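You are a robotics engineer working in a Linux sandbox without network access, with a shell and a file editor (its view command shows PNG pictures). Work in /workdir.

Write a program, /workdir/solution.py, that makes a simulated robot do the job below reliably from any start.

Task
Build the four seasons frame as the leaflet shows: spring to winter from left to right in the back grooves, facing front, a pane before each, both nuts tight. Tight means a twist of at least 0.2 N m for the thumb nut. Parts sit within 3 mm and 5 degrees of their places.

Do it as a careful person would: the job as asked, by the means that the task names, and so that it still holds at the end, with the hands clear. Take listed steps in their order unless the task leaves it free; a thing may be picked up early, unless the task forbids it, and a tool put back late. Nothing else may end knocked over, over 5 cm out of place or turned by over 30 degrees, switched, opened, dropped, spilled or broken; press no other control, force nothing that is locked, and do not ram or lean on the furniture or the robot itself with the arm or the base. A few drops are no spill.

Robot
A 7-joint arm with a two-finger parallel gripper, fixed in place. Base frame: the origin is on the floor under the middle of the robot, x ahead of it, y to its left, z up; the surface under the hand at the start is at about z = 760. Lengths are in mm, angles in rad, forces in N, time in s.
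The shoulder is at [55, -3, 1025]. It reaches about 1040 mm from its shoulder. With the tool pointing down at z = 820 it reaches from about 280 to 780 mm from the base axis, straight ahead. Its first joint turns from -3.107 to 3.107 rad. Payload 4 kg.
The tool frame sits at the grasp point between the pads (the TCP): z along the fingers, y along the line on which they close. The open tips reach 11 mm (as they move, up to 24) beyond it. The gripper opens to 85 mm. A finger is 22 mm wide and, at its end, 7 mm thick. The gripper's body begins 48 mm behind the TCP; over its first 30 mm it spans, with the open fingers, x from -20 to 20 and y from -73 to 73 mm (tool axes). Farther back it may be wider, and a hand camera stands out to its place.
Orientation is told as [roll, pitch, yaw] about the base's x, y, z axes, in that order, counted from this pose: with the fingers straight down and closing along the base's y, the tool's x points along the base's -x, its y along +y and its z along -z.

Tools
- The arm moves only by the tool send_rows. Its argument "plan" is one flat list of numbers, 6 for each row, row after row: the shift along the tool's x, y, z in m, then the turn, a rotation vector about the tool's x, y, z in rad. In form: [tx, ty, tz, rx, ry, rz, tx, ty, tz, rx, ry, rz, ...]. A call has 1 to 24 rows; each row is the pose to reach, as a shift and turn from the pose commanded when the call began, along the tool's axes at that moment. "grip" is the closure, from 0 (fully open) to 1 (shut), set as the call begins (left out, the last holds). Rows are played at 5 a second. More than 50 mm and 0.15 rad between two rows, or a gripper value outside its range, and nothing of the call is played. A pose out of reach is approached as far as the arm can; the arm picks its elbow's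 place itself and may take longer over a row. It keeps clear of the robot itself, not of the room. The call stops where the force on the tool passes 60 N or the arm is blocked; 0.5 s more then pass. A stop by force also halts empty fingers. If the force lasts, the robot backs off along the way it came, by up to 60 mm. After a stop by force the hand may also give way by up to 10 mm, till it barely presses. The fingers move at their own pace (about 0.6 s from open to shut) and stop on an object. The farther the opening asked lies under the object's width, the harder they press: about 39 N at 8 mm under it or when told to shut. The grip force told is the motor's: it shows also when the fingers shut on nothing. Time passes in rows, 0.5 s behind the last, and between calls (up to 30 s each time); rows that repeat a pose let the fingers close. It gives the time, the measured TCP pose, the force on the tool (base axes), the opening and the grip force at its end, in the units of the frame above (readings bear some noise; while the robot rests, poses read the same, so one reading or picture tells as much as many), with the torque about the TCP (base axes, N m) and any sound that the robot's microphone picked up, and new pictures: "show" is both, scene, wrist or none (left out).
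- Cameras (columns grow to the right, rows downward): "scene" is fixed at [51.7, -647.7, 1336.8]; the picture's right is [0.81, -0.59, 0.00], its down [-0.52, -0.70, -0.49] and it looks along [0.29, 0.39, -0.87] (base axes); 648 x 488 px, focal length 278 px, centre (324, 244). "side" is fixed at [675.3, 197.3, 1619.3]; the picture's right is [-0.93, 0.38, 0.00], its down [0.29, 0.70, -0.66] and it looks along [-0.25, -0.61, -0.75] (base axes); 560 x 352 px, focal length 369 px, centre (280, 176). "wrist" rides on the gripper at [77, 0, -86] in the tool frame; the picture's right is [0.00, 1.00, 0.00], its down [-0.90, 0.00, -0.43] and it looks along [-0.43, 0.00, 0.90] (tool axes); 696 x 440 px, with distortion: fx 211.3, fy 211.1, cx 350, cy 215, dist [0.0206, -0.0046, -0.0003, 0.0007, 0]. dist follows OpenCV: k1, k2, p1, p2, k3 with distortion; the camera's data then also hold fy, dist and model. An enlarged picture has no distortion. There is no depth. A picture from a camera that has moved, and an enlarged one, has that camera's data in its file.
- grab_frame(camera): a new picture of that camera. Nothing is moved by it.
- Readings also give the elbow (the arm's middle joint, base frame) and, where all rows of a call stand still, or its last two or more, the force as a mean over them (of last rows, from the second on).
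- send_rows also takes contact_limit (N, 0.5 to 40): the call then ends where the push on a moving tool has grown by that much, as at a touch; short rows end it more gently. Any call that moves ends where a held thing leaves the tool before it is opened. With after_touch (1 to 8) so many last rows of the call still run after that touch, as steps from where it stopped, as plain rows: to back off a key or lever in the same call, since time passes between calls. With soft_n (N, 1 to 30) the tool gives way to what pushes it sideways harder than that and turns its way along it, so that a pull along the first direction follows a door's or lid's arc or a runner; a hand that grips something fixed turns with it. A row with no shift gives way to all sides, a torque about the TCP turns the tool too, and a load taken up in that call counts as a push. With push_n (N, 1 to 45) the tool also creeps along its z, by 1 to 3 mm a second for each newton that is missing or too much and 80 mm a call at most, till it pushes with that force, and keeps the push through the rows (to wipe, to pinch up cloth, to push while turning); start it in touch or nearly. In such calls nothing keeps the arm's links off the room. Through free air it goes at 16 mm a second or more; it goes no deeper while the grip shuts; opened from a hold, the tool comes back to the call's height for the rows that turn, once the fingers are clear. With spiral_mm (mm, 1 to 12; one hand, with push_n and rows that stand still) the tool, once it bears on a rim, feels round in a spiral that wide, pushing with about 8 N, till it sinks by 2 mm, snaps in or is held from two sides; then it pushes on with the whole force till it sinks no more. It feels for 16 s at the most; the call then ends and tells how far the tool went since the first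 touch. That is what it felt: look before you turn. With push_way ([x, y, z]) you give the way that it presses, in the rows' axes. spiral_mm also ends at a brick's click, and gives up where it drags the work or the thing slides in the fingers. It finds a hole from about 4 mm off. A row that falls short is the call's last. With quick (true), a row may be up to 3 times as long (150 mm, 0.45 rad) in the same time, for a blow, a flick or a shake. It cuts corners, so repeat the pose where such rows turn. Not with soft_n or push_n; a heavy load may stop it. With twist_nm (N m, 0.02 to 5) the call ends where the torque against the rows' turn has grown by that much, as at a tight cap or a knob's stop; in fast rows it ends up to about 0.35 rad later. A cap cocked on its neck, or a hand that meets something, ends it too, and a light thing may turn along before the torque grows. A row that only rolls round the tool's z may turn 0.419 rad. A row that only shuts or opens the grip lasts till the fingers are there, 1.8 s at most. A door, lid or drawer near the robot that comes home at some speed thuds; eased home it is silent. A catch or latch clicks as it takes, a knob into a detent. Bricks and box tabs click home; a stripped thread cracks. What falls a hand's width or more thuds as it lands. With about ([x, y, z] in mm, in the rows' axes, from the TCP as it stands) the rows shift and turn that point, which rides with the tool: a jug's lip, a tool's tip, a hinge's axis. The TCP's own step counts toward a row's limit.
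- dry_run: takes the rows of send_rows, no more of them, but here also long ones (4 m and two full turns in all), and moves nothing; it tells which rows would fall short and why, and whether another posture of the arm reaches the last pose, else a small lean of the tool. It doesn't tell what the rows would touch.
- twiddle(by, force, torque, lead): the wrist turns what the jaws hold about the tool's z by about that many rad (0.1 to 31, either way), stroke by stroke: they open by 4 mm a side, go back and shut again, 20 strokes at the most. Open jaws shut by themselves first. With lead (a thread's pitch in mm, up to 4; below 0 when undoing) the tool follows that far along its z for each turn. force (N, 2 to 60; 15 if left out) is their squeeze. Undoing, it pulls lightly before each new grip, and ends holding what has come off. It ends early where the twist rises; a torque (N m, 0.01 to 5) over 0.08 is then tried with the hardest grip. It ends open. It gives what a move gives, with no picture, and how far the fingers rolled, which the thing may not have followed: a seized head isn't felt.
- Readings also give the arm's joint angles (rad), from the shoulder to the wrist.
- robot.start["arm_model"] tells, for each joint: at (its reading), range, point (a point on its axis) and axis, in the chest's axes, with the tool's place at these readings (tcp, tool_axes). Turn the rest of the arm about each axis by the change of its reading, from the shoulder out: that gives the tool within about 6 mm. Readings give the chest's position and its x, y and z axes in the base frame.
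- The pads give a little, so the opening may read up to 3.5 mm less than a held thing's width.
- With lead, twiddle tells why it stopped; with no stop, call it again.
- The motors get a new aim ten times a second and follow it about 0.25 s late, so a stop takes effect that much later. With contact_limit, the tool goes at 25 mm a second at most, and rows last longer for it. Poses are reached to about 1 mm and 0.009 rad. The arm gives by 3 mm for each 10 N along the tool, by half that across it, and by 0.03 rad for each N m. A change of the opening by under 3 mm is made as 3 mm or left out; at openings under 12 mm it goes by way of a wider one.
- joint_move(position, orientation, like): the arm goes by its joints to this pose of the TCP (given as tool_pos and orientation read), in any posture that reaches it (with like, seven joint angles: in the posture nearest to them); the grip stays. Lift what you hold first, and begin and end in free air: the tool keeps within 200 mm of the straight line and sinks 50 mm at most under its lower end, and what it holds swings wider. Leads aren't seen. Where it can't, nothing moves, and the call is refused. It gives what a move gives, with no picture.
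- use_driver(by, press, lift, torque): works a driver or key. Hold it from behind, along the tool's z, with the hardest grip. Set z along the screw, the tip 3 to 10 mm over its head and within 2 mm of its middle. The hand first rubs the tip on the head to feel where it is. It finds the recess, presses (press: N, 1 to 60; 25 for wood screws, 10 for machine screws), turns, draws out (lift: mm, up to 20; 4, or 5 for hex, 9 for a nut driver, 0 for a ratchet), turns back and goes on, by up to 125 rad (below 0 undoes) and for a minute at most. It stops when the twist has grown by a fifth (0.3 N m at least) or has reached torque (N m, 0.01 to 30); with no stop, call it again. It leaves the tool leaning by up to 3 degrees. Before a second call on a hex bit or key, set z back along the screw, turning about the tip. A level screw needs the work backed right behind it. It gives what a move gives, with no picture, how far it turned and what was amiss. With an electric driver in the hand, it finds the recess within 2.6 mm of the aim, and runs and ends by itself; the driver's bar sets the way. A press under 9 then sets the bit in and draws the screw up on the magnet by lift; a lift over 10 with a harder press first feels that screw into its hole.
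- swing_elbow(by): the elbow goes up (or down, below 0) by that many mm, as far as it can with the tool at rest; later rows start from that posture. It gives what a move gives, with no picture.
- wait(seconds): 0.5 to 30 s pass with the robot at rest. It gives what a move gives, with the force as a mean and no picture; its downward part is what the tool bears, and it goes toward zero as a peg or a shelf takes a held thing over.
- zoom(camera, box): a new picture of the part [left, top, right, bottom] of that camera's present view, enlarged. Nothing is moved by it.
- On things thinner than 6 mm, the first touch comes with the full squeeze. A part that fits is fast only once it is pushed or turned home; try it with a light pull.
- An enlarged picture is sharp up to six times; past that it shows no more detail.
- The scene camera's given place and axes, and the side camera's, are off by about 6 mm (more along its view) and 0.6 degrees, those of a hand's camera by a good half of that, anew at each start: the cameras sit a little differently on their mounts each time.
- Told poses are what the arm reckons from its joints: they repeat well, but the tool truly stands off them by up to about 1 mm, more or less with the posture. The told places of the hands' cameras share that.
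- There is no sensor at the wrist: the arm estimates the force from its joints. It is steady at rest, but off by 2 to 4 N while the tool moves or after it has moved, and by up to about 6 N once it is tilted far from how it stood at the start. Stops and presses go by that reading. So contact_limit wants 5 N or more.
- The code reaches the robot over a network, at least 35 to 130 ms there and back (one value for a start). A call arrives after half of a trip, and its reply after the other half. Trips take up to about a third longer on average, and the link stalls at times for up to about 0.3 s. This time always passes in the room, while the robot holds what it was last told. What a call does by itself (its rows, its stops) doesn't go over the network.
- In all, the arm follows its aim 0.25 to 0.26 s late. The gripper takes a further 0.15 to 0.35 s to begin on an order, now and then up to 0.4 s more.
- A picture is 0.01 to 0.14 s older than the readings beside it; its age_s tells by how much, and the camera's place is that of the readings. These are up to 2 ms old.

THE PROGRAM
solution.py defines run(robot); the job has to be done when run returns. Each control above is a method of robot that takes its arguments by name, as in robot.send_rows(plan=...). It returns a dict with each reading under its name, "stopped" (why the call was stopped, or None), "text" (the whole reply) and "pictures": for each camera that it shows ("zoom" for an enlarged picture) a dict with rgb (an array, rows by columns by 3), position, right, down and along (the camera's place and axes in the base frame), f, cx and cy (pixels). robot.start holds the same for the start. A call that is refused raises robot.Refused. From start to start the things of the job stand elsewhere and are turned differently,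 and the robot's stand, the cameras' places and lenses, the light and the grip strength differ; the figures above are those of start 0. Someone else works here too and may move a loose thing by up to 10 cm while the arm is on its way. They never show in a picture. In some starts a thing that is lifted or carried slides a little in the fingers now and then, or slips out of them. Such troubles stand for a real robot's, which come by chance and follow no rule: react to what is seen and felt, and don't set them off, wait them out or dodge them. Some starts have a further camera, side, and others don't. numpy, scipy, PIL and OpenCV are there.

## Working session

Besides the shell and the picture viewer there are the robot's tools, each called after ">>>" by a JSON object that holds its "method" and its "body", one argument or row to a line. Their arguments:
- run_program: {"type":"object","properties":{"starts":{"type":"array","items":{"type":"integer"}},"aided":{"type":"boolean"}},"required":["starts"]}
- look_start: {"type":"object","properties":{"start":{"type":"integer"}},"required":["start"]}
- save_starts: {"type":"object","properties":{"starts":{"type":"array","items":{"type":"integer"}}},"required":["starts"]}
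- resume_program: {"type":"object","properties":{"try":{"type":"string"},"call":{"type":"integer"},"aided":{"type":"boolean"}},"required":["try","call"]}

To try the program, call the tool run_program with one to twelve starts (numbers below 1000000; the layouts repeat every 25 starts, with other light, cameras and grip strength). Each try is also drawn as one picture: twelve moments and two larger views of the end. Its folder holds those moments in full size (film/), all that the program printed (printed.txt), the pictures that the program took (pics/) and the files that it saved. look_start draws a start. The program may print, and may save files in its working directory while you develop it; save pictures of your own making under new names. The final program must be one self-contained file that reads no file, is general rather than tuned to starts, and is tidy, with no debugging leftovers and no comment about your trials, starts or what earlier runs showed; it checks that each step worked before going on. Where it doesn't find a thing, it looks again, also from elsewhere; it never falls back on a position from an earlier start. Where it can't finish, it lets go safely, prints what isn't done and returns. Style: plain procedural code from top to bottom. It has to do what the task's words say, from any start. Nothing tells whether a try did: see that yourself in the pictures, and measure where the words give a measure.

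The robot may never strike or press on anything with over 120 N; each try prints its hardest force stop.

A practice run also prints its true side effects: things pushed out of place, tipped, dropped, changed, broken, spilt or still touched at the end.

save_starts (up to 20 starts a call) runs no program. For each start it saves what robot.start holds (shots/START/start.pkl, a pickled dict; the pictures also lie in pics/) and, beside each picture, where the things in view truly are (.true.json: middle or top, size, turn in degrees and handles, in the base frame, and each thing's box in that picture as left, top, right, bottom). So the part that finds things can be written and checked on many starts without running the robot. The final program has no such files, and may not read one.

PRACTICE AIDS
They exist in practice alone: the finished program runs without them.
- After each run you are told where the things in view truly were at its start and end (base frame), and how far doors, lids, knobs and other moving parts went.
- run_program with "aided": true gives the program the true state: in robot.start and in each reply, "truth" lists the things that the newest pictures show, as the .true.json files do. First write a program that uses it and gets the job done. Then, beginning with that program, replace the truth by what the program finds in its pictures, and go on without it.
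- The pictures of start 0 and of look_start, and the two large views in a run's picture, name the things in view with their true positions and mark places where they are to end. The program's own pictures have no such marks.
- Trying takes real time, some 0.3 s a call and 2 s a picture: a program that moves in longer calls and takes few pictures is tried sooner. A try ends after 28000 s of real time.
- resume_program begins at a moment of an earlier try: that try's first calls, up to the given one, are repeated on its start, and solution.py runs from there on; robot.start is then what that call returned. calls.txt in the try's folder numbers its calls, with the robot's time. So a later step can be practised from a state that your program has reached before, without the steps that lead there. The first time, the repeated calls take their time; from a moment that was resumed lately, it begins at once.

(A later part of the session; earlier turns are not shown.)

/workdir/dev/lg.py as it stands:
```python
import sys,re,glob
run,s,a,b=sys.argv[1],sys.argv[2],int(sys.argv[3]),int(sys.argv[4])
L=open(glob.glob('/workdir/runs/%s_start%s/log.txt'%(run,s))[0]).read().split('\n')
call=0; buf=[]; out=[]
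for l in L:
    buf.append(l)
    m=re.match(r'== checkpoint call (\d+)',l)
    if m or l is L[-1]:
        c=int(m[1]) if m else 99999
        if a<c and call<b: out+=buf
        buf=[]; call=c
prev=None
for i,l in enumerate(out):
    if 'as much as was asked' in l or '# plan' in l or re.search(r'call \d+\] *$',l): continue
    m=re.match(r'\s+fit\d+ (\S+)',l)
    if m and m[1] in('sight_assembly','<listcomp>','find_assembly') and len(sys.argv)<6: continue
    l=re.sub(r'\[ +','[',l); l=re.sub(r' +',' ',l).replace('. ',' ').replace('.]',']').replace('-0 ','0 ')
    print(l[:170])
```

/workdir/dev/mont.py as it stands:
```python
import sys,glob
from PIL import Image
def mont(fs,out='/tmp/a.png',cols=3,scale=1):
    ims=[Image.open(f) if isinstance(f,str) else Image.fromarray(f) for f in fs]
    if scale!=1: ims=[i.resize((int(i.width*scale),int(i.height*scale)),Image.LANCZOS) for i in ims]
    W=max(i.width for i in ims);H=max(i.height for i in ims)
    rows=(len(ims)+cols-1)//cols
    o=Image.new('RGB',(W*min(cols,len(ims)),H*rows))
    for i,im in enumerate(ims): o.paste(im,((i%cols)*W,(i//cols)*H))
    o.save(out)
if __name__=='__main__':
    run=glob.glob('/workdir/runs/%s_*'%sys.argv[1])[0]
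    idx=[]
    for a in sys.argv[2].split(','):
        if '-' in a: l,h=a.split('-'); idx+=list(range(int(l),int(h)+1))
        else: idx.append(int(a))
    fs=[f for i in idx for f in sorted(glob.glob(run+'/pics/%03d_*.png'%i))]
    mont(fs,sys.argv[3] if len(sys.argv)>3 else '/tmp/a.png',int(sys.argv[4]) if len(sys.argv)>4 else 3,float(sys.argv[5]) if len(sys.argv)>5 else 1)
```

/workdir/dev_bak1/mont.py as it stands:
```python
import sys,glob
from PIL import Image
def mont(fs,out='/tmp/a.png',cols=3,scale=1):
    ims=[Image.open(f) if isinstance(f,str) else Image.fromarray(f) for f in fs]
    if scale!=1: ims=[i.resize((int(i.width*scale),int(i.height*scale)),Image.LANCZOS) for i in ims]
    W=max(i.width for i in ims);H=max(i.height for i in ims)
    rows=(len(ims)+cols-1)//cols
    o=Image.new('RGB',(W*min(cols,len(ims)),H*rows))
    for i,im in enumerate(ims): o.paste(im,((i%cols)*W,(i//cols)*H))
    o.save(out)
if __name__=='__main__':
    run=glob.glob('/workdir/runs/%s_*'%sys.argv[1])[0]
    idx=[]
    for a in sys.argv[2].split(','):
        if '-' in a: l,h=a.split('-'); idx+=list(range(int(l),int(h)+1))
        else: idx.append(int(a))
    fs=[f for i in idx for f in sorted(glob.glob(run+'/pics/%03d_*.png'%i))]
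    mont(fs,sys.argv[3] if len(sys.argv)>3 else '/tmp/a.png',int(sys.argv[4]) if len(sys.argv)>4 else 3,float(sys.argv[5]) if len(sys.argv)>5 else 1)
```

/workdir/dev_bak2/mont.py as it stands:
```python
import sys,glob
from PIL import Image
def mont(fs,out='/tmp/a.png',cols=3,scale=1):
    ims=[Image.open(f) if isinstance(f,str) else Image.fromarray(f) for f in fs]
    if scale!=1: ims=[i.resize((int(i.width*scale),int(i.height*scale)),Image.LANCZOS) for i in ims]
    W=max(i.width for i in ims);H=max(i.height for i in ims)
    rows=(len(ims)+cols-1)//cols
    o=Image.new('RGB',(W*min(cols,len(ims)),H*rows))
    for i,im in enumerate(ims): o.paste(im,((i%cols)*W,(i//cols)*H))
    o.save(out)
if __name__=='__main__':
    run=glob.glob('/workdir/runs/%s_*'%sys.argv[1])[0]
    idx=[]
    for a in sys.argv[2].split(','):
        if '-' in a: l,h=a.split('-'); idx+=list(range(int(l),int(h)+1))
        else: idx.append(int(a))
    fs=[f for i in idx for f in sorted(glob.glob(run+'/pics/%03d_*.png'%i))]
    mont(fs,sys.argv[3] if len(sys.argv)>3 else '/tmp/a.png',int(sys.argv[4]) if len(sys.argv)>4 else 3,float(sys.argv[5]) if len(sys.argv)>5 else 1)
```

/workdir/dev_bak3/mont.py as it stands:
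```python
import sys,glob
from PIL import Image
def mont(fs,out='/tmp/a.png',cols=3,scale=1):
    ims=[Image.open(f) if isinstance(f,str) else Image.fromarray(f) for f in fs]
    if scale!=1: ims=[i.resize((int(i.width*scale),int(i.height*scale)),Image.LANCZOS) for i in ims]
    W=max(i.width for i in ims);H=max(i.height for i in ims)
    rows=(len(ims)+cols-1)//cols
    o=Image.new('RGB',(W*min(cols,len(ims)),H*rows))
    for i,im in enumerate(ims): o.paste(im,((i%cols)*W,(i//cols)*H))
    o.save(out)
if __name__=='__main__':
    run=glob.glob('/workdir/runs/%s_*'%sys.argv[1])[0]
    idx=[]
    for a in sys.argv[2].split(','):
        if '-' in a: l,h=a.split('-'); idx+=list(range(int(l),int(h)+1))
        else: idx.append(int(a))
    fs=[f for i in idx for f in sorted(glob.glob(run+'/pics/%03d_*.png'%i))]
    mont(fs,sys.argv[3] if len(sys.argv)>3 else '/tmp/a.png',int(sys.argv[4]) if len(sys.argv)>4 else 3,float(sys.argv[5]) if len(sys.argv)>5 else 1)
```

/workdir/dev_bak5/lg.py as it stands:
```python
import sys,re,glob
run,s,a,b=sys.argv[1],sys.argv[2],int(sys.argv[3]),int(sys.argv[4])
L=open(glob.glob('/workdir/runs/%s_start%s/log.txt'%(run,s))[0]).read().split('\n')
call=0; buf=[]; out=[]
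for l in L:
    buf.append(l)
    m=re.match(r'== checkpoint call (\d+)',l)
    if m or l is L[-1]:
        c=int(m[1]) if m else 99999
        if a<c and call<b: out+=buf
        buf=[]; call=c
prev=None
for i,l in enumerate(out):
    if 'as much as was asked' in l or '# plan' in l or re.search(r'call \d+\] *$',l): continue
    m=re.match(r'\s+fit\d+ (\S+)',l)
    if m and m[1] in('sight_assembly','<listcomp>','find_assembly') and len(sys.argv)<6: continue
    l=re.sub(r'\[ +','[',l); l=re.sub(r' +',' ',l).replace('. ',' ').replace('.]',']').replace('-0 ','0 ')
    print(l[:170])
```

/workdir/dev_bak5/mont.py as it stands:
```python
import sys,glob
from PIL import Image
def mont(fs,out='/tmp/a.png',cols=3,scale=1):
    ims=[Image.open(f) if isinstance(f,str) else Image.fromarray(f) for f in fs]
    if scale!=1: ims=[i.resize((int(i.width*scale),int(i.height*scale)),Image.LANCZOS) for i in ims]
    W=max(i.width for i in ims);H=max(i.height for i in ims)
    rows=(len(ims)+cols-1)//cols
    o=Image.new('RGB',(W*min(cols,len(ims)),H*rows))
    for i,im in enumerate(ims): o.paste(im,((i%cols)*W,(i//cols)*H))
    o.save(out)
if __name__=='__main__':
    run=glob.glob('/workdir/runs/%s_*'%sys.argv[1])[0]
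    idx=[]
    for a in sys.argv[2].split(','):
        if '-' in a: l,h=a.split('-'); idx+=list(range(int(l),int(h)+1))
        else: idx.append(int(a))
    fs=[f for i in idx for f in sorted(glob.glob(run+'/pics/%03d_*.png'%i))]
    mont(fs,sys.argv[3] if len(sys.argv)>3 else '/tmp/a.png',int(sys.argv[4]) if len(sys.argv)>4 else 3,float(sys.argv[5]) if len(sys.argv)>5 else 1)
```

>>> {"method": "run_program", "body": {
  "starts": [109,110,114,204,208,218,220,223,226,227,228,229],
  "aided": true
}}

```text
start 109: the program ran to its end; ended at 874 s after 614 calls; force stops 0; side effects: none; picture: runs/026_start109/film.png
truly, at the start (base frame, mm): frame post middle [176.0, -522.0, 821.0], turned -125.0 degrees; frame post middle [232.0, -561.0, 821.0], turned -125.0 degrees; frame post middle [287.0, -601.0, 821.0], turned -125.0 degrees; spring picture middle [584.0, -220.0, 811.0], turned -129.0 degrees; clear pane middle [541.0, -63.0, 811.0], turned -129.0 degrees; summer picture middle [481.0, -138.0, 811.0], turned -129.0 degrees; clear pane middle [592.0, -104.0, 811.0], turned -129.0 degrees; autumn picture middle [636.0, -261.0, 811.0], turned -129.0 degrees; clear pane middle [644.0, -145.0, 811.0], turned -129.0 degrees; winter picture middle [532.0, -179.0, 811.0], turned -129.0 degrees; clear pane middle [696.0, -186.0, 811.0], turned -129.0 degrees; top rail middle [137.0, -630.0, 781.0], turned -35.0 degrees; thumb nut middle [121.0, -465.0, 774.0], turned -125.0 degrees; thumb nut middle [85.0, -516.0, 774.0], turned -125.0 degrees; picture board middle [589.0, -163.0, 772.0], turned -129.0 degrees; frame base middle [399.0, -364.0, 824.0], turned -135.0 degrees
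truly, at the end (base frame, mm): frame post middle [444.0, -320.0, 817.0], turned -135.0 degrees; frame post middle [399.0, -364.0, 817.0], turned -135.0 degrees; frame post middle [355.0, -409.0, 817.0], turned -135.0 degrees; spring picture middle [471.0, -301.0, 823.0], turned -135.0 degrees; clear pane middle [329.0, -428.0, 823.0], turned -134.0 degrees; summer picture middle [426.0, -345.0, 823.0], turned -136.0 degrees; clear pane middle [374.0, -383.0, 823.0], turned -134.0 degrees; autumn picture middle [380.0, -391.0, 823.0], turned -135.0 degrees; clear pane middle [418.0, -339.0, 823.0], turned -136.0 degrees; winter picture middle [335.0, -435.0, 823.0], turned -134.0 degrees; clear pane middle [464.0, -294.0, 823.0], turned -135.0 degrees; top rail middle [137.0, -630.0, 781.0], turned -35.0 degrees; thumb nut middle [121.0, -465.0, 774.0], turned -125.0 degrees; thumb nut middle [85.0, -516.0, 774.0], turned -125.0 degrees
Setback: the rail did not go onto the studs [341]
Setback: the rail did not go onto the studs [387]
Setback: the rail did not go onto the studs [466]
Setback: the rail did not go onto the studs [512]
Setback: a rail slipped out of the fingers [537]
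Setback: the base is not where it was [564]
Setback: the base is not where it was [594]
Stopped: gave up on a rail
Not done: rail, nut, nut

start 110: the program ran to its end; ended at 548 s after 352 calls; force stops 0; side effects: none; picture: runs/026_start110/film.png
truly, at the start (base frame, mm): frame post middle [248.0, -561.0, 821.0], turned -126.0 degrees; frame post middle [303.0, -600.0, 821.0], turned -126.0 degrees; frame post middle [358.0, -640.0, 821.0], turned -126.0 degrees; spring picture middle [622.0, -242.0, 811.0], turned -137.0 degrees; clear pane middle [601.0, -80.0, 811.0], turned -137.0 degrees; summer picture middle [532.0, -146.0, 811.0], turned -137.0 degrees; clear pane middle [647.0, -128.0, 811.0], turned -137.0 degrees; autumn picture middle [668.0, -290.0, 811.0], turned -137.0 degrees; clear pane middle [692.0, -176.0, 811.0], turned -137.0 degrees; winter picture middle [577.0, -194.0, 811.0], turned -137.0 degrees; clear pane middle [737.0, -224.0, 811.0], turned -137.0 degrees; top rail middle [208.0, -668.0, 781.0], turned -36.0 degrees; thumb nut middle [176.0, -496.0, 774.0], turned -54.0 degrees; thumb nut middle [130.0, -529.0, 774.0], turned 129.0 degrees; frame base middle [435.0, -400.0, 824.0], turned -135.0 degrees; picture board middle [635.0, -186.0, 772.0], turned -137.0 degrees
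truly, at the end (base frame, mm): frame post middle [480.0, -355.0, 817.0], turned -135.0 degrees; frame post middle [435.0, -400.0, 817.0], turned -135.0 degrees; frame post middle [390.0, -445.0, 817.0], turned -135.0 degrees; spring picture middle [575.0, -224.0, 781.0], turned 135.0 degrees; clear pane middle [599.0, -83.0, 811.0], turned -136.0 degrees; summer picture middle [461.0, -380.0, 823.0], turned -135.0 degrees; clear pane middle [645.0, -130.0, 811.0], turned -136.0 degrees; autumn picture middle [668.0, -292.0, 811.0], turned -136.0 degrees; clear pane middle [691.0, -177.0, 811.0], turned -136.0 degrees; winter picture middle [371.0, -471.0, 823.0], turned -135.0 degrees; clear pane middle [737.0, -225.0, 811.0], turned -136.0 degrees; top rail middle [208.0, -668.0, 781.0], turned -36.0 degrees; thumb nut middle [176.0, -496.0, 774.0], turned -54.0 degrees; thumb nut middle [130.0, -528.0, 774.0], turned 129.0 degrees; picture board middle [634.0, -188.0, 772.0], turned -136.0 degrees; frame base middle [435.0, -400.0, 824.0], turned -135.0 degrees
Setback: a picture slipped out of the fingers [126]
! drop 5 picture 0.4 [229]
Setback: a picture slipped out of the fingers [231]
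Stopped: gave up on a picture
Not done: picture, picture, pane, pane, pane, pane, rail, nut, nut

start 114: the program ran to its end; ended at 607 s after 373 calls; force stops 0; side effects: none; picture: runs/026_start114/film.png
truly, at the start (base frame, mm): frame post middle [144.0, -636.0, 821.0], turned -121.0 degrees; frame post middle [202.0, -671.0, 821.0], turned -121.0 degrees; frame post middle [261.0, -706.0, 821.0], turned -121.0 degrees; spring picture middle [524.0, -322.0, 811.0], turned -137.0 degrees; clear pane middle [504.0, -160.0, 811.0], turned -137.0 degrees; summer picture middle [434.0, -225.0, 811.0], turned -137.0 degrees; clear pane middle [549.0, -208.0, 811.0], turned -137.0 degrees; autumn picture middle [569.0, -370.0, 811.0], turned -137.0 degrees; clear pane middle [594.0, -256.0, 811.0], turned -137.0 degrees; winter picture middle [479.0, -273.0, 811.0], turned -137.0 degrees; clear pane middle [639.0, -304.0, 811.0], turned -137.0 degrees; top rail middle [113.0, -746.0, 781.0], turned -31.0 degrees; thumb nut middle [85.0, -583.0, 774.0], turned -121.0 degrees; thumb nut middle [53.0, -636.0, 774.0], turned -121.0 degrees; picture board middle [537.0, -265.0, 772.0], turned -137.0 degrees; water jug middle [856.0, -191.0, 865.0], turned 65.0 degrees
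truly, at the end (base frame, mm): frame post middle [409.0, -426.0, 817.0], turned -135.0 degrees; frame post middle [364.0, -471.0, 817.0], turned -136.0 degrees; frame post middle [319.0, -515.0, 817.0], turned -135.0 degrees; spring picture middle [435.0, -407.0, 823.0], turned -135.0 degrees; clear pane middle [504.0, -159.0, 811.0], turned -137.0 degrees; summer picture middle [390.0, -451.0, 823.0], turned -135.0 degrees; clear pane middle [549.0, -208.0, 811.0], turned -137.0 degrees; autumn picture middle [397.0, -511.0, 773.0], turned 135.0 degrees; clear pane middle [594.0, -256.0, 811.0], turned -137.0 degrees; winter picture middle [301.0, -541.0, 823.0], turned -135.0 degrees; clear pane middle [639.0, -304.0, 811.0], turned -137.0 degrees; top rail middle [113.0, -745.0, 781.0], turned -31.0 degrees; thumb nut middle [85.0, -583.0, 774.0], turned -121.0 degrees; thumb nut middle [53.0, -636.0, 774.0], turned -121.0 degrees; frame base middle [364.0, -470.0, 824.0], turned -135.0 degrees; picture board middle [537.0, -265.0, 772.0], turned -137.0 degrees
Setback: a picture slipped out of the fingers [103]
! drop 6 picture 0.8 [250]
Setback: a picture slipped out of the fingers [252]
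Stopped: gave up on a picture
Not done: picture, pane, pane, pane, pane, rail, nut, nut

start 204: the program ran to its end; ended at 620 s after 419 calls; force stops 0; side effects: none; picture: runs/026_start204/film.png
truly, at the start (base frame, mm): frame post middle [179.0, -606.0, 821.0], turned -132.0 degrees; frame post middle [230.0, -651.0, 821.0], turned -132.0 degrees; frame post middle [280.0, -697.0, 821.0], turned -132.0 degrees; spring picture middle [551.0, -328.0, 811.0], turned -128.0 degrees; clear pane middle [506.0, -171.0, 811.0], turned -128.0 degrees; summer picture middle [447.0, -246.0, 811.0], turned -128.0 degrees; clear pane middle [558.0, -211.0, 811.0], turned -128.0 degrees; autumn picture middle [603.0, -368.0, 811.0], turned -128.0 degrees; clear pane middle [610.0, -252.0, 811.0], turned -128.0 degrees; winter picture middle [499.0, -287.0, 811.0], turned -128.0 degrees; clear pane middle [662.0, -293.0, 811.0], turned -128.0 degrees; top rail middle [128.0, -708.0, 781.0], turned -42.0 degrees; thumb nut middle [152.0, -539.0, 774.0], turned 10.0 degrees; thumb nut middle [89.0, -589.0, 774.0], turned -132.0 degrees; frame base middle [364.0, -470.0, 824.0], turned -135.0 degrees; frame post board middle [165.0, -667.0, 772.0], turned -132.0 degrees
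truly, at the end (base frame, mm): frame post middle [409.0, -426.0, 817.0], turned -135.0 degrees; frame post middle [364.0, -471.0, 817.0], turned -135.0 degrees; frame post middle [319.0, -515.0, 817.0], turned -135.0 degrees; spring picture middle [435.0, -406.0, 823.0], turned -135.0 degrees; clear pane middle [293.0, -534.0, 823.0], turned -135.0 degrees; summer picture middle [389.0, -451.0, 823.0], turned -135.0 degrees; clear pane middle [338.0, -489.0, 823.0], turned -135.0 degrees; autumn picture middle [345.0, -496.0, 823.0], turned -135.0 degrees; clear pane middle [383.0, -445.0, 823.0], turned -135.0 degrees; winter picture middle [300.0, -541.0, 823.0], turned -135.0 degrees; clear pane middle [427.0, -400.0, 823.0], turned -135.0 degrees; top rail middle [364.0, -470.0, 873.0], turned -135.0 degrees; thumb nut middle [455.0, -379.0, 890.0], turned -52.0 degrees; thumb nut middle [273.0, -561.0, 890.0], turned 174.0 degrees; frame base middle [364.0, -470.0, 824.0], turned -135.0 degrees; picture board middle [555.0, -269.0, 772.0], turned -128.0 degrees
! drop 8 pane 1.0 [226]
Setback: a pane slipped out of the fingers [228]
The frame is built and both nuts are tight.

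start 208: the program ran to its end; ended at 960 s after 590 calls; force stops 0; side effects: none; picture: runs/026_start208/film.png
truly, at the start (base frame, mm): frame post middle [199.0, -544.0, 821.0], turned -139.0 degrees; frame post middle [245.0, -595.0, 821.0], turned -139.0 degrees; frame post middle [290.0, -646.0, 821.0], turned -139.0 degrees; spring picture middle [550.0, -255.0, 811.0], turned -130.0 degrees; clear pane middle [510.0, -97.0, 811.0], turned -130.0 degrees; summer picture middle [448.0, -171.0, 811.0], turned -130.0 degrees; clear pane middle [560.0, -139.0, 811.0], turned -130.0 degrees; autumn picture middle [600.0, -297.0, 811.0], turned -130.0 degrees; clear pane middle [611.0, -181.0, 811.0], turned -130.0 degrees; winter picture middle [499.0, -213.0, 811.0], turned -130.0 degrees; clear pane middle [662.0, -224.0, 811.0], turned -130.0 degrees; top rail middle [137.0, -640.0, 781.0], turned -49.0 degrees; thumb nut middle [159.0, -476.0, 774.0], turned -139.0 degrees; thumb nut middle [113.0, -517.0, 774.0], turned -139.0 degrees; picture board middle [556.0, -198.0, 772.0], turned -130.0 degrees; water jug middle [856.0, -120.0, 865.0], turned 65.0 degrees
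truly, at the end (base frame, mm): frame post middle [409.0, -355.0, 817.0], turned -135.0 degrees; frame post middle [364.0, -400.0, 817.0], turned -136.0 degrees; frame post middle [319.0, -445.0, 817.0], turned -134.0 degrees; spring picture middle [435.0, -335.0, 823.0], turned -135.0 degrees; clear pane middle [293.0, -464.0, 823.0], turned -136.0 degrees; summer picture middle [390.0, -381.0, 823.0], turned -135.0 degrees; clear pane middle [338.0, -419.0, 823.0], turned -135.0 degrees; autumn picture middle [345.0, -426.0, 823.0], turned -135.0 degrees; clear pane middle [383.0, -375.0, 823.0], turned -135.0 degrees; winter picture middle [300.0, -471.0, 823.0], turned -136.0 degrees; clear pane middle [428.0, -329.0, 823.0], turned -136.0 degrees; top rail middle [364.0, -400.0, 873.0], turned -135.0 degrees; thumb nut middle [455.0, -309.0, 890.0], turned 129.0 degrees; thumb nut middle [273.0, -491.0, 890.0], turned 164.0 degrees; frame base middle [364.0, -400.0, 824.0], turned -135.0 degrees; picture board middle [554.0, -197.0, 772.0], turned -130.0 degrees
! drop 1 post 0.6 [53]
Setback: a post slipped out of the fingers [55]
! drop 4 picture 0.8 [150]
Setback: a picture slipped out of the fingers [152]
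! drop 10 pane 0.9 [384]
Setback: a pane slipped out of the fingers [386]
! drop 13 nut 0.5 [517]
Setback: a nut slipped out of the fingers [519]
The frame is built and both nuts are tight.

start 218: the program ran to its end; ended at 1530 s after 936 calls; force stops 0; side effects: none; picture: runs/026_start218/film.png
truly, at the start (base frame, mm): frame post middle [110.0, -594.0, 821.0], turned -133.0 degrees; frame post middle [160.0, -640.0, 821.0], turned -133.0 degrees; frame post middle [210.0, -686.0, 821.0], turned -133.0 degrees; spring picture middle [513.0, -312.0, 811.0], turned -135.0 degrees; clear pane middle [488.0, -151.0, 811.0], turned -135.0 degrees; summer picture middle [420.0, -218.0, 811.0], turned -135.0 degrees; clear pane middle [535.0, -197.0, 811.0], turned -135.0 degrees; autumn picture middle [560.0, -359.0, 811.0], turned -135.0 degrees; clear pane middle [581.0, -244.0, 811.0], turned -135.0 degrees; winter picture middle [467.0, -265.0, 811.0], turned -135.0 degrees; clear pane middle [628.0, -291.0, 811.0], turned -135.0 degrees; top rail middle [58.0, -695.0, 781.0], turned -43.0 degrees; thumb nut middle [68.0, -507.0, 774.0], turned -31.0 degrees; thumb nut middle [21.0, -575.0, 774.0], turned -133.0 degrees; frame post board middle [95.0, -655.0, 772.0], turned -133.0 degrees; frame base middle [329.0, -435.0, 824.0], turned -135.0 degrees
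truly, at the end (base frame, mm): frame post middle [373.0, -390.0, 817.0], turned -136.0 degrees; frame post middle [329.0, -435.0, 817.0], turned -135.0 degrees; frame post middle [284.0, -480.0, 817.0], turned -135.0 degrees; spring picture middle [399.0, -371.0, 823.0], turned -135.0 degrees; clear pane middle [258.0, -499.0, 823.0], turned -135.0 degrees; summer picture middle [355.0, -416.0, 823.0], turned -135.0 degrees; clear pane middle [303.0, -454.0, 823.0], turned -135.0 degrees; autumn picture middle [309.0, -460.0, 823.0], turned -135.0 degrees; clear pane middle [348.0, -409.0, 823.0], turned -135.0 degrees; winter picture middle [265.0, -506.0, 823.0], turned -136.0 degrees; clear pane middle [392.0, -364.0, 823.0], turned -135.0 degrees; top rail middle [329.0, -435.0, 873.0], turned 45.0 degrees; thumb nut middle [341.0, -380.0, 786.0], turned -88.0 degrees; thumb nut middle [237.0, -526.0, 890.0], turned -156.0 degrees; frame base middle [329.0, -435.0, 824.0], turned -135.0 degrees; picture board middle [525.0, -256.0, 772.0], turned -135.0 degrees
! drop 0 post 0.2 [27]
Setback: a post slipped out of the fingers [29]
! drop 4 picture 0.7 [171]
Setback: a picture slipped out of the fingers [173]
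! drop 11 rail 1.0 [497]
Setback: a rail slipped out of the fingers [499]
Setback: a nut slipped out of the fingers [540]
! drop 13 nut 0.8 [578]
Setback: a nut slipped out of the fingers [580]
Setback: a thumb nut is no longer where it was [602]
Setback: a thumb nut is no longer where it was [624]
Setback: a thumb nut is no longer where it was [646]
Setback: a thumb nut is no longer where it was [668]
Setback: a thumb nut is no longer where it was [690]
Setback: a thumb nut is no longer where it was [708]
Setback: a thumb nut is no longer where it was [730]
Setback: a thumb nut is no longer where it was [752]
Setback: a thumb nut is no longer where it was [770]
Setback: a thumb nut is no longer where it was [792]
Setback: a thumb nut is no longer where it was [814]
Setback: a thumb nut is no longer where it was [832]
Setback: a thumb nut is no longer where it was [850]
Setback: a thumb nut is no longer where it was [868]
Setback: a thumb nut is no longer where it was [890]
Setback: a thumb nut is no longer where it was [908]
Setback: a thumb nut is no longer where it was [930]
Stopped: a nut could not be fitted
Not done: nut

start 220: the program ran to its end; ended at 632 s after 407 calls; force stops 0; side effects: none; picture: runs/026_start220/film.png
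truly, at the start (base frame, mm): frame post middle [329.0, -461.0, 821.0], turned -131.0 degrees; frame post middle [380.0, -506.0, 821.0], turned -131.0 degrees; frame post middle [431.0, -551.0, 821.0], turned -131.0 degrees; spring picture middle [698.0, -205.0, 811.0], turned -135.0 degrees; clear pane middle [672.0, -44.0, 811.0], turned -135.0 degrees; summer picture middle [605.0, -112.0, 811.0], turned -135.0 degrees; clear pane middle [719.0, -91.0, 811.0], turned -135.0 degrees; autumn picture middle [745.0, -252.0, 811.0], turned -135.0 degrees; clear pane middle [766.0, -137.0, 811.0], turned -135.0 degrees; winter picture middle [651.0, -159.0, 811.0], turned -135.0 degrees; clear pane middle [813.0, -184.0, 811.0], turned -135.0 degrees; top rail middle [279.0, -564.0, 781.0], turned -41.0 degrees; thumb nut middle [268.0, -405.0, 774.0], turned -146.0 degrees; thumb nut middle [240.0, -445.0, 774.0], turned -131.0 degrees; frame base middle [506.0, -329.0, 824.0], turned -135.0 degrees; picture board middle [709.0, -149.0, 772.0], turned -135.0 degrees
truly, at the end (base frame, mm): frame post middle [550.0, -284.0, 817.0], turned -135.0 degrees; frame post middle [506.0, -329.0, 817.0], turned -135.0 degrees; frame post middle [461.0, -374.0, 817.0], turned -135.0 degrees; spring picture middle [576.0, -266.0, 823.0], turned -135.0 degrees; clear pane middle [435.0, -393.0, 823.0], turned -136.0 degrees; summer picture middle [531.0, -310.0, 823.0], turned -135.0 degrees; clear pane middle [479.0, -349.0, 823.0], turned -135.0 degrees; autumn picture middle [486.0, -356.0, 823.0], turned -135.0 degrees; clear pane middle [524.0, -303.0, 823.0], turned -135.0 degrees; winter picture middle [442.0, -400.0, 823.0], turned -135.0 degrees; clear pane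 middle [568.0, -259.0, 823.0], turned -135.0 degrees; top rail middle [507.0, -329.0, 873.0], turned -135.0 degrees; thumb nut middle [597.0, -238.0, 890.0], turned 135.0 degrees; thumb nut middle [415.0, -420.0, 890.0], turned 155.0 degrees; frame base middle [506.0, -329.0, 824.0], turned -135.0 degrees; picture board middle [709.0, -148.0, 772.0], turned -135.0 degrees
Setback: a rail slipped out of the fingers [317]
! drop 11 rail 0.3 [337]
Setback: a rail slipped out of the fingers [339]
The frame is built and both nuts are tight.

start 223: the program ran to its end; ended at 736 s after 477 calls; force stops 0; side effects: none; picture: runs/026_start223/film.png
truly, at the start (base frame, mm): frame post middle [285.0, -449.0, 821.0], turned -137.0 degrees; frame post middle [331.0, -499.0, 821.0], turned -137.0 degrees; frame post middle [377.0, -549.0, 821.0], turned -137.0 degrees; spring picture middle [657.0, -176.0, 811.0], turned -134.0 degrees; clear pane middle [629.0, -15.0, 811.0], turned -134.0 degrees; summer picture middle [562.0, -84.0, 811.0], turned -134.0 degrees; clear pane middle [676.0, -61.0, 811.0], turned -134.0 degrees; autumn picture middle [705.0, -222.0, 811.0], turned -134.0 degrees; clear pane middle [724.0, -107.0, 811.0], turned -134.0 degrees; winter picture middle [610.0, -130.0, 811.0], turned -134.0 degrees; clear pane middle [771.0, -153.0, 811.0], turned -134.0 degrees; top rail middle [224.0, -545.0, 781.0], turned -47.0 degrees; thumb nut middle [239.0, -361.0, 774.0], turned -138.0 degrees; thumb nut middle [209.0, -409.0, 774.0], turned 23.0 degrees; frame base middle [470.0, -294.0, 824.0], turned -135.0 degrees; picture board middle [667.0, -119.0, 772.0], turned -134.0 degrees
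truly, at the end (base frame, mm): frame post middle [515.0, -248.0, 817.0], turned -137.0 degrees; frame post middle [470.0, -293.0, 817.0], turned -135.0 degrees; frame post middle [425.0, -338.0, 817.0], turned -135.0 degrees; spring picture middle [541.0, -229.0, 823.0], turned -135.0 degrees; clear pane middle [399.0, -357.0, 823.0], turned -135.0 degrees; summer picture middle [495.0, -275.0, 823.0], turned -135.0 degrees; clear pane middle [444.0, -312.0, 823.0], turned -135.0 degrees; autumn picture middle [451.0, -318.0, 823.0], turned -135.0 degrees; clear pane middle [488.0, -268.0, 823.0], turned -135.0 degrees; winter picture middle [405.0, -364.0, 823.0], turned -135.0 degrees; clear pane middle [534.0, -223.0, 823.0], turned -135.0 degrees; top rail middle [469.0, -293.0, 873.0], turned -135.0 degrees; thumb nut middle [561.0, -202.0, 890.0], turned 147.0 degrees; thumb nut middle [379.0, -384.0, 890.0], turned -49.0 degrees; frame base middle [470.0, -293.0, 824.0], turned -135.0 degrees; picture board middle [667.0, -119.0, 772.0], turned -134.0 degrees
! drop 0 post 0.3 [27]
Setback: a post slipped out of the fingers [29]
Setback: a post slipped out of the fingers [87]
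The frame is built and both nuts are tight.

start 226: the program ran to its end; ended at 607 s after 367 calls; force stops 0; side effects: none; picture: runs/026_start226/film.png
truly, at the start (base frame, mm): frame post middle [156.0, -629.0, 821.0], turned -129.0 degrees; frame post middle [209.0, -671.0, 821.0], turned -129.0 degrees; frame post middle [262.0, -714.0, 821.0], turned -129.0 degrees; spring picture middle [563.0, -344.0, 811.0], turned -136.0 degrees; clear pane middle [542.0, -182.0, 811.0], turned -136.0 degrees; summer picture middle [472.0, -249.0, 811.0], turned -136.0 degrees; clear pane middle [587.0, -230.0, 811.0], turned -136.0 degrees; autumn picture middle [609.0, -392.0, 811.0], turned -136.0 degrees; clear pane middle [633.0, -278.0, 811.0], turned -136.0 degrees; winter picture middle [518.0, -296.0, 811.0], turned -136.0 degrees; clear pane middle [678.0, -326.0, 811.0], turned -136.0 degrees; top rail middle [111.0, -733.0, 781.0], turned -39.0 degrees; thumb nut middle [105.0, -568.0, 774.0], turned -129.0 degrees; thumb nut middle [66.0, -617.0, 774.0], turned -129.0 degrees; frame base middle [364.0, -470.0, 824.0], turned -135.0 degrees; picture board middle [576.0, -288.0, 772.0], turned -136.0 degrees
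truly, at the end (base frame, mm): frame post middle [408.0, -425.0, 817.0], turned -135.0 degrees; frame post middle [363.0, -471.0, 817.0], turned -135.0 degrees; frame post middle [319.0, -516.0, 817.0], turned -134.0 degrees; spring picture middle [563.0, -344.0, 811.0], turned -136.0 degrees; clear pane middle [542.0, -182.0, 811.0], turned -136.0 degrees; summer picture middle [389.0, -452.0, 823.0], turned -134.0 degrees; clear pane middle [587.0, -230.0, 811.0], turned -136.0 degrees; autumn picture middle [609.0, -392.0, 811.0], turned -136.0 degrees; clear pane middle [633.0, -278.0, 811.0], turned -136.0 degrees; winter picture middle [300.0, -541.0, 823.0], turned -135.0 degrees; clear pane middle [678.0, -326.0, 811.0], turned -136.0 degrees; top rail middle [111.0, -733.0, 781.0], turned -39.0 degrees; thumb nut middle [105.0, -568.0, 774.0], turned -129.0 degrees; thumb nut middle [66.0, -617.0, 774.0], turned -129.0 degrees; frame base middle [363.0, -471.0, 824.0], turned -135.0 degrees; frame post board middle [145.0, -690.0, 772.0], turned -129.0 degrees
! drop 0 post 1.0 [26]
Setback: a post slipped out of the fingers [28]
! drop 4 picture 0.7 [162]
Setback: a picture slipped out of the fingers [164]
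Setback: the fingers did not get round a picture [182]
Stopped: gave up on a picture
Not done: picture, picture, picture, pane, pane, pane, pane, rail, nut, nut

start 227: the program ran to its end; ended at 662 s after 438 calls; force stops 0; side effects: none; picture: runs/026_start227/film.png
truly, at the start (base frame, mm): frame post middle [286.0, -458.0, 821.0], turned -139.0 degrees; frame post middle [330.0, -509.0, 821.0], turned -139.0 degrees; frame post middle [374.0, -561.0, 821.0], turned -139.0 degrees; spring picture middle [653.0, -133.0, 811.0], turned -132.0 degrees; clear pane middle [620.0, 26.0, 811.0], turned -132.0 degrees; summer picture middle [555.0, -45.0, 811.0], turned -132.0 degrees; clear pane middle [669.0, -18.0, 811.0], turned -132.0 degrees; autumn picture middle [702.0, -178.0, 811.0], turned -132.0 degrees; clear pane middle [718.0, -62.0, 811.0], turned -132.0 degrees; winter picture middle [604.0, -89.0, 811.0], turned -132.0 degrees; clear pane middle [766.0, -107.0, 811.0], turned -132.0 degrees; top rail middle [221.0, -552.0, 781.0], turned -49.0 degrees; thumb nut middle [235.0, -406.0, 774.0], turned -17.0 degrees; thumb nut middle [199.0, -429.0, 774.0], turned -139.0 degrees; frame post board middle [263.0, -516.0, 772.0], turned -139.0 degrees; frame base middle [470.0, -294.0, 824.0], turned -135.0 degrees
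truly, at the end (base frame, mm): frame post middle [515.0, -249.0, 817.0], turned -136.0 degrees; frame post middle [470.0, -294.0, 817.0], turned -135.0 degrees; frame post middle [426.0, -339.0, 817.0], turned -135.0 degrees; spring picture middle [542.0, -229.0, 823.0], turned -135.0 degrees; clear pane middle [399.0, -358.0, 823.0], turned -135.0 degrees; summer picture middle [495.0, -275.0, 823.0], turned -135.0 degrees; clear pane middle [444.0, -313.0, 823.0], turned -134.0 degrees; autumn picture middle [451.0, -319.0, 823.0], turned -135.0 degrees; clear pane middle [489.0, -268.0, 823.0], turned -135.0 degrees; winter picture middle [406.0, -365.0, 823.0], turned -135.0 degrees; clear pane middle [534.0, -224.0, 823.0], turned -135.0 degrees; top rail middle [471.0, -294.0, 873.0], turned -135.0 degrees; thumb nut middle [561.0, -203.0, 890.0], turned -90.0 degrees; thumb nut middle [379.0, -385.0, 890.0], turned 141.0 degrees; frame base middle [470.0, -294.0, 824.0], turned -135.0 degrees; picture board middle [662.0, -77.0, 772.0], turned -132.0 degrees
! drop 6 picture 0.8 [176]
Setback: a picture slipped out of the fingers [178]
! drop 8 pane 0.0 [277]
Setback: a pane slipped out of the fingers [279]
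Setback: a thumb nut is no longer where it was [415]
The frame is built and both nuts are tight.

start 228: the program ran to its end; ended at 709 s after 469 calls; force stops 0; side effects: none; picture: runs/026_start228/film.png
truly, at the start (base frame, mm): frame post middle [306.0, -555.0, 821.0], turned -123.0 degrees; frame post middle [363.0, -592.0, 821.0], turned -123.0 degrees; frame post middle [420.0, -629.0, 821.0], turned -123.0 degrees; spring picture middle [671.0, -255.0, 811.0], turned -136.0 degrees; clear pane middle [647.0, -94.0, 811.0], turned -136.0 degrees; summer picture middle [578.0, -161.0, 811.0], turned -136.0 degrees; clear pane middle [693.0, -141.0, 811.0], turned -136.0 degrees; autumn picture middle [717.0, -302.0, 811.0], turned -136.0 degrees; clear pane middle [739.0, -188.0, 811.0], turned -136.0 degrees; winter picture middle [624.0, -208.0, 811.0], turned -136.0 degrees; clear pane middle [785.0, -235.0, 811.0], turned -136.0 degrees; top rail middle [272.0, -664.0, 781.0], turned -33.0 degrees; thumb nut middle [248.0, -501.0, 774.0], turned -123.0 degrees; thumb nut middle [215.0, -553.0, 774.0], turned -123.0 degrees; picture board middle [683.0, -199.0, 772.0], turned -136.0 degrees; frame base middle [505.0, -400.0, 824.0], turned -135.0 degrees
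truly, at the end (base frame, mm): frame post middle [550.0, -354.0, 817.0], turned -135.0 degrees; frame post middle [505.0, -399.0, 817.0], turned -136.0 degrees; frame post middle [461.0, -444.0, 817.0], turned 46.0 degrees; spring picture middle [576.0, -335.0, 823.0], turned -135.0 degrees; clear pane middle [434.0, -464.0, 823.0], turned -135.0 degrees; summer picture middle [531.0, -381.0, 823.0], turned -135.0 degrees; clear pane middle [480.0, -418.0, 823.0], turned -134.0 degrees; autumn picture middle [486.0, -425.0, 823.0], turned -135.0 degrees; clear pane middle [524.0, -373.0, 823.0], turned -135.0 degrees; winter picture middle [442.0, -471.0, 823.0], turned -135.0 degrees; clear pane middle [568.0, -329.0, 823.0], turned -135.0 degrees; top rail middle [506.0, -399.0, 873.0], turned -135.0 degrees; thumb nut middle [414.0, -490.0, 890.0], turned 165.0 degrees; thumb nut middle [596.0, -308.0, 890.0], turned 159.0 degrees; frame base middle [505.0, -399.0, 824.0], turned -135.0 degrees; picture board middle [682.0, -198.0, 772.0], turned -136.0 degrees
! drop 2 post 0.7 [74]
Setback: a post slipped out of the fingers [76]
! drop 5 picture 0.0 [223]
Setback: a picture slipped out of the fingers [225]
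! drop 12 nut 0.4 [422]
Setback: a nut slipped out of the fingers [424]
The frame is built and both nuts are tight.

start 229: the program ran to its end; ended at 1116 s after 717 calls; force stops 0; side effects: none; picture: runs/026_start229/film.png
truly, at the start (base frame, mm): frame post middle [179.0, -606.0, 821.0], turned -132.0 degrees; frame post middle [230.0, -651.0, 821.0], turned -132.0 degrees; frame post middle [280.0, -697.0, 821.0], turned -132.0 degrees; spring picture middle [551.0, -328.0, 811.0], turned -128.0 degrees; clear pane middle [506.0, -171.0, 811.0], turned -128.0 degrees; summer picture middle [447.0, -246.0, 811.0], turned -128.0 degrees; clear pane middle [558.0, -211.0, 811.0], turned -128.0 degrees; autumn picture middle [603.0, -368.0, 811.0], turned -128.0 degrees; clear pane middle [610.0, -252.0, 811.0], turned -128.0 degrees; winter picture middle [499.0, -287.0, 811.0], turned -128.0 degrees; clear pane middle [662.0, -293.0, 811.0], turned -128.0 degrees; top rail middle [128.0, -708.0, 781.0], turned -42.0 degrees; thumb nut middle [152.0, -539.0, 774.0], turned 10.0 degrees; thumb nut middle [89.0, -589.0, 774.0], turned -132.0 degrees; frame base middle [364.0, -470.0, 824.0], turned -135.0 degrees; picture board middle [556.0, -270.0, 772.0], turned -128.0 degrees
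truly, at the end (base frame, mm): frame post middle [409.0, -425.0, 817.0], turned -134.0 degrees; frame post middle [364.0, -470.0, 817.0], turned -135.0 degrees; frame post middle [319.0, -515.0, 817.0], turned -135.0 degrees; spring picture middle [435.0, -406.0, 823.0], turned -135.0 degrees; clear pane middle [293.0, -535.0, 823.0], turned -135.0 degrees; summer picture middle [390.0, -452.0, 823.0], turned -135.0 degrees; clear pane middle [339.0, -490.0, 823.0], turned -135.0 degrees; autumn picture middle [346.0, -496.0, 823.0], turned -135.0 degrees; clear pane middle [382.0, -445.0, 823.0], turned -135.0 degrees; winter picture middle [300.0, -541.0, 823.0], turned -136.0 degrees; clear pane middle [427.0, -400.0, 823.0], turned -135.0 degrees; top rail middle [365.0, -470.0, 873.0], turned -135.0 degrees; thumb nut middle [455.0, -379.0, 890.0], turned 92.0 degrees; thumb nut middle [273.0, -561.0, 890.0], turned -172.0 degrees; frame base middle [364.0, -470.0, 824.0], turned -135.0 degrees; picture board middle [555.0, -269.0, 772.0], turned -128.0 degrees
! drop 2 post 0.5 [74]
Setback: a post slipped out of the fingers [76]
Setback: a picture slipped out of the fingers [199]
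Setback: a picture slipped out of the fingers [361]
! drop 7 pane 0.7 [487]
Setback: a pane slipped out of the fingers [489]
Setback: a thumb nut is no longer where it was [628]
! drop 13 nut 0.2 [665]
Setback: a nut slipped out of the fingers [667]
The frame is built and both nuts are tight.
```

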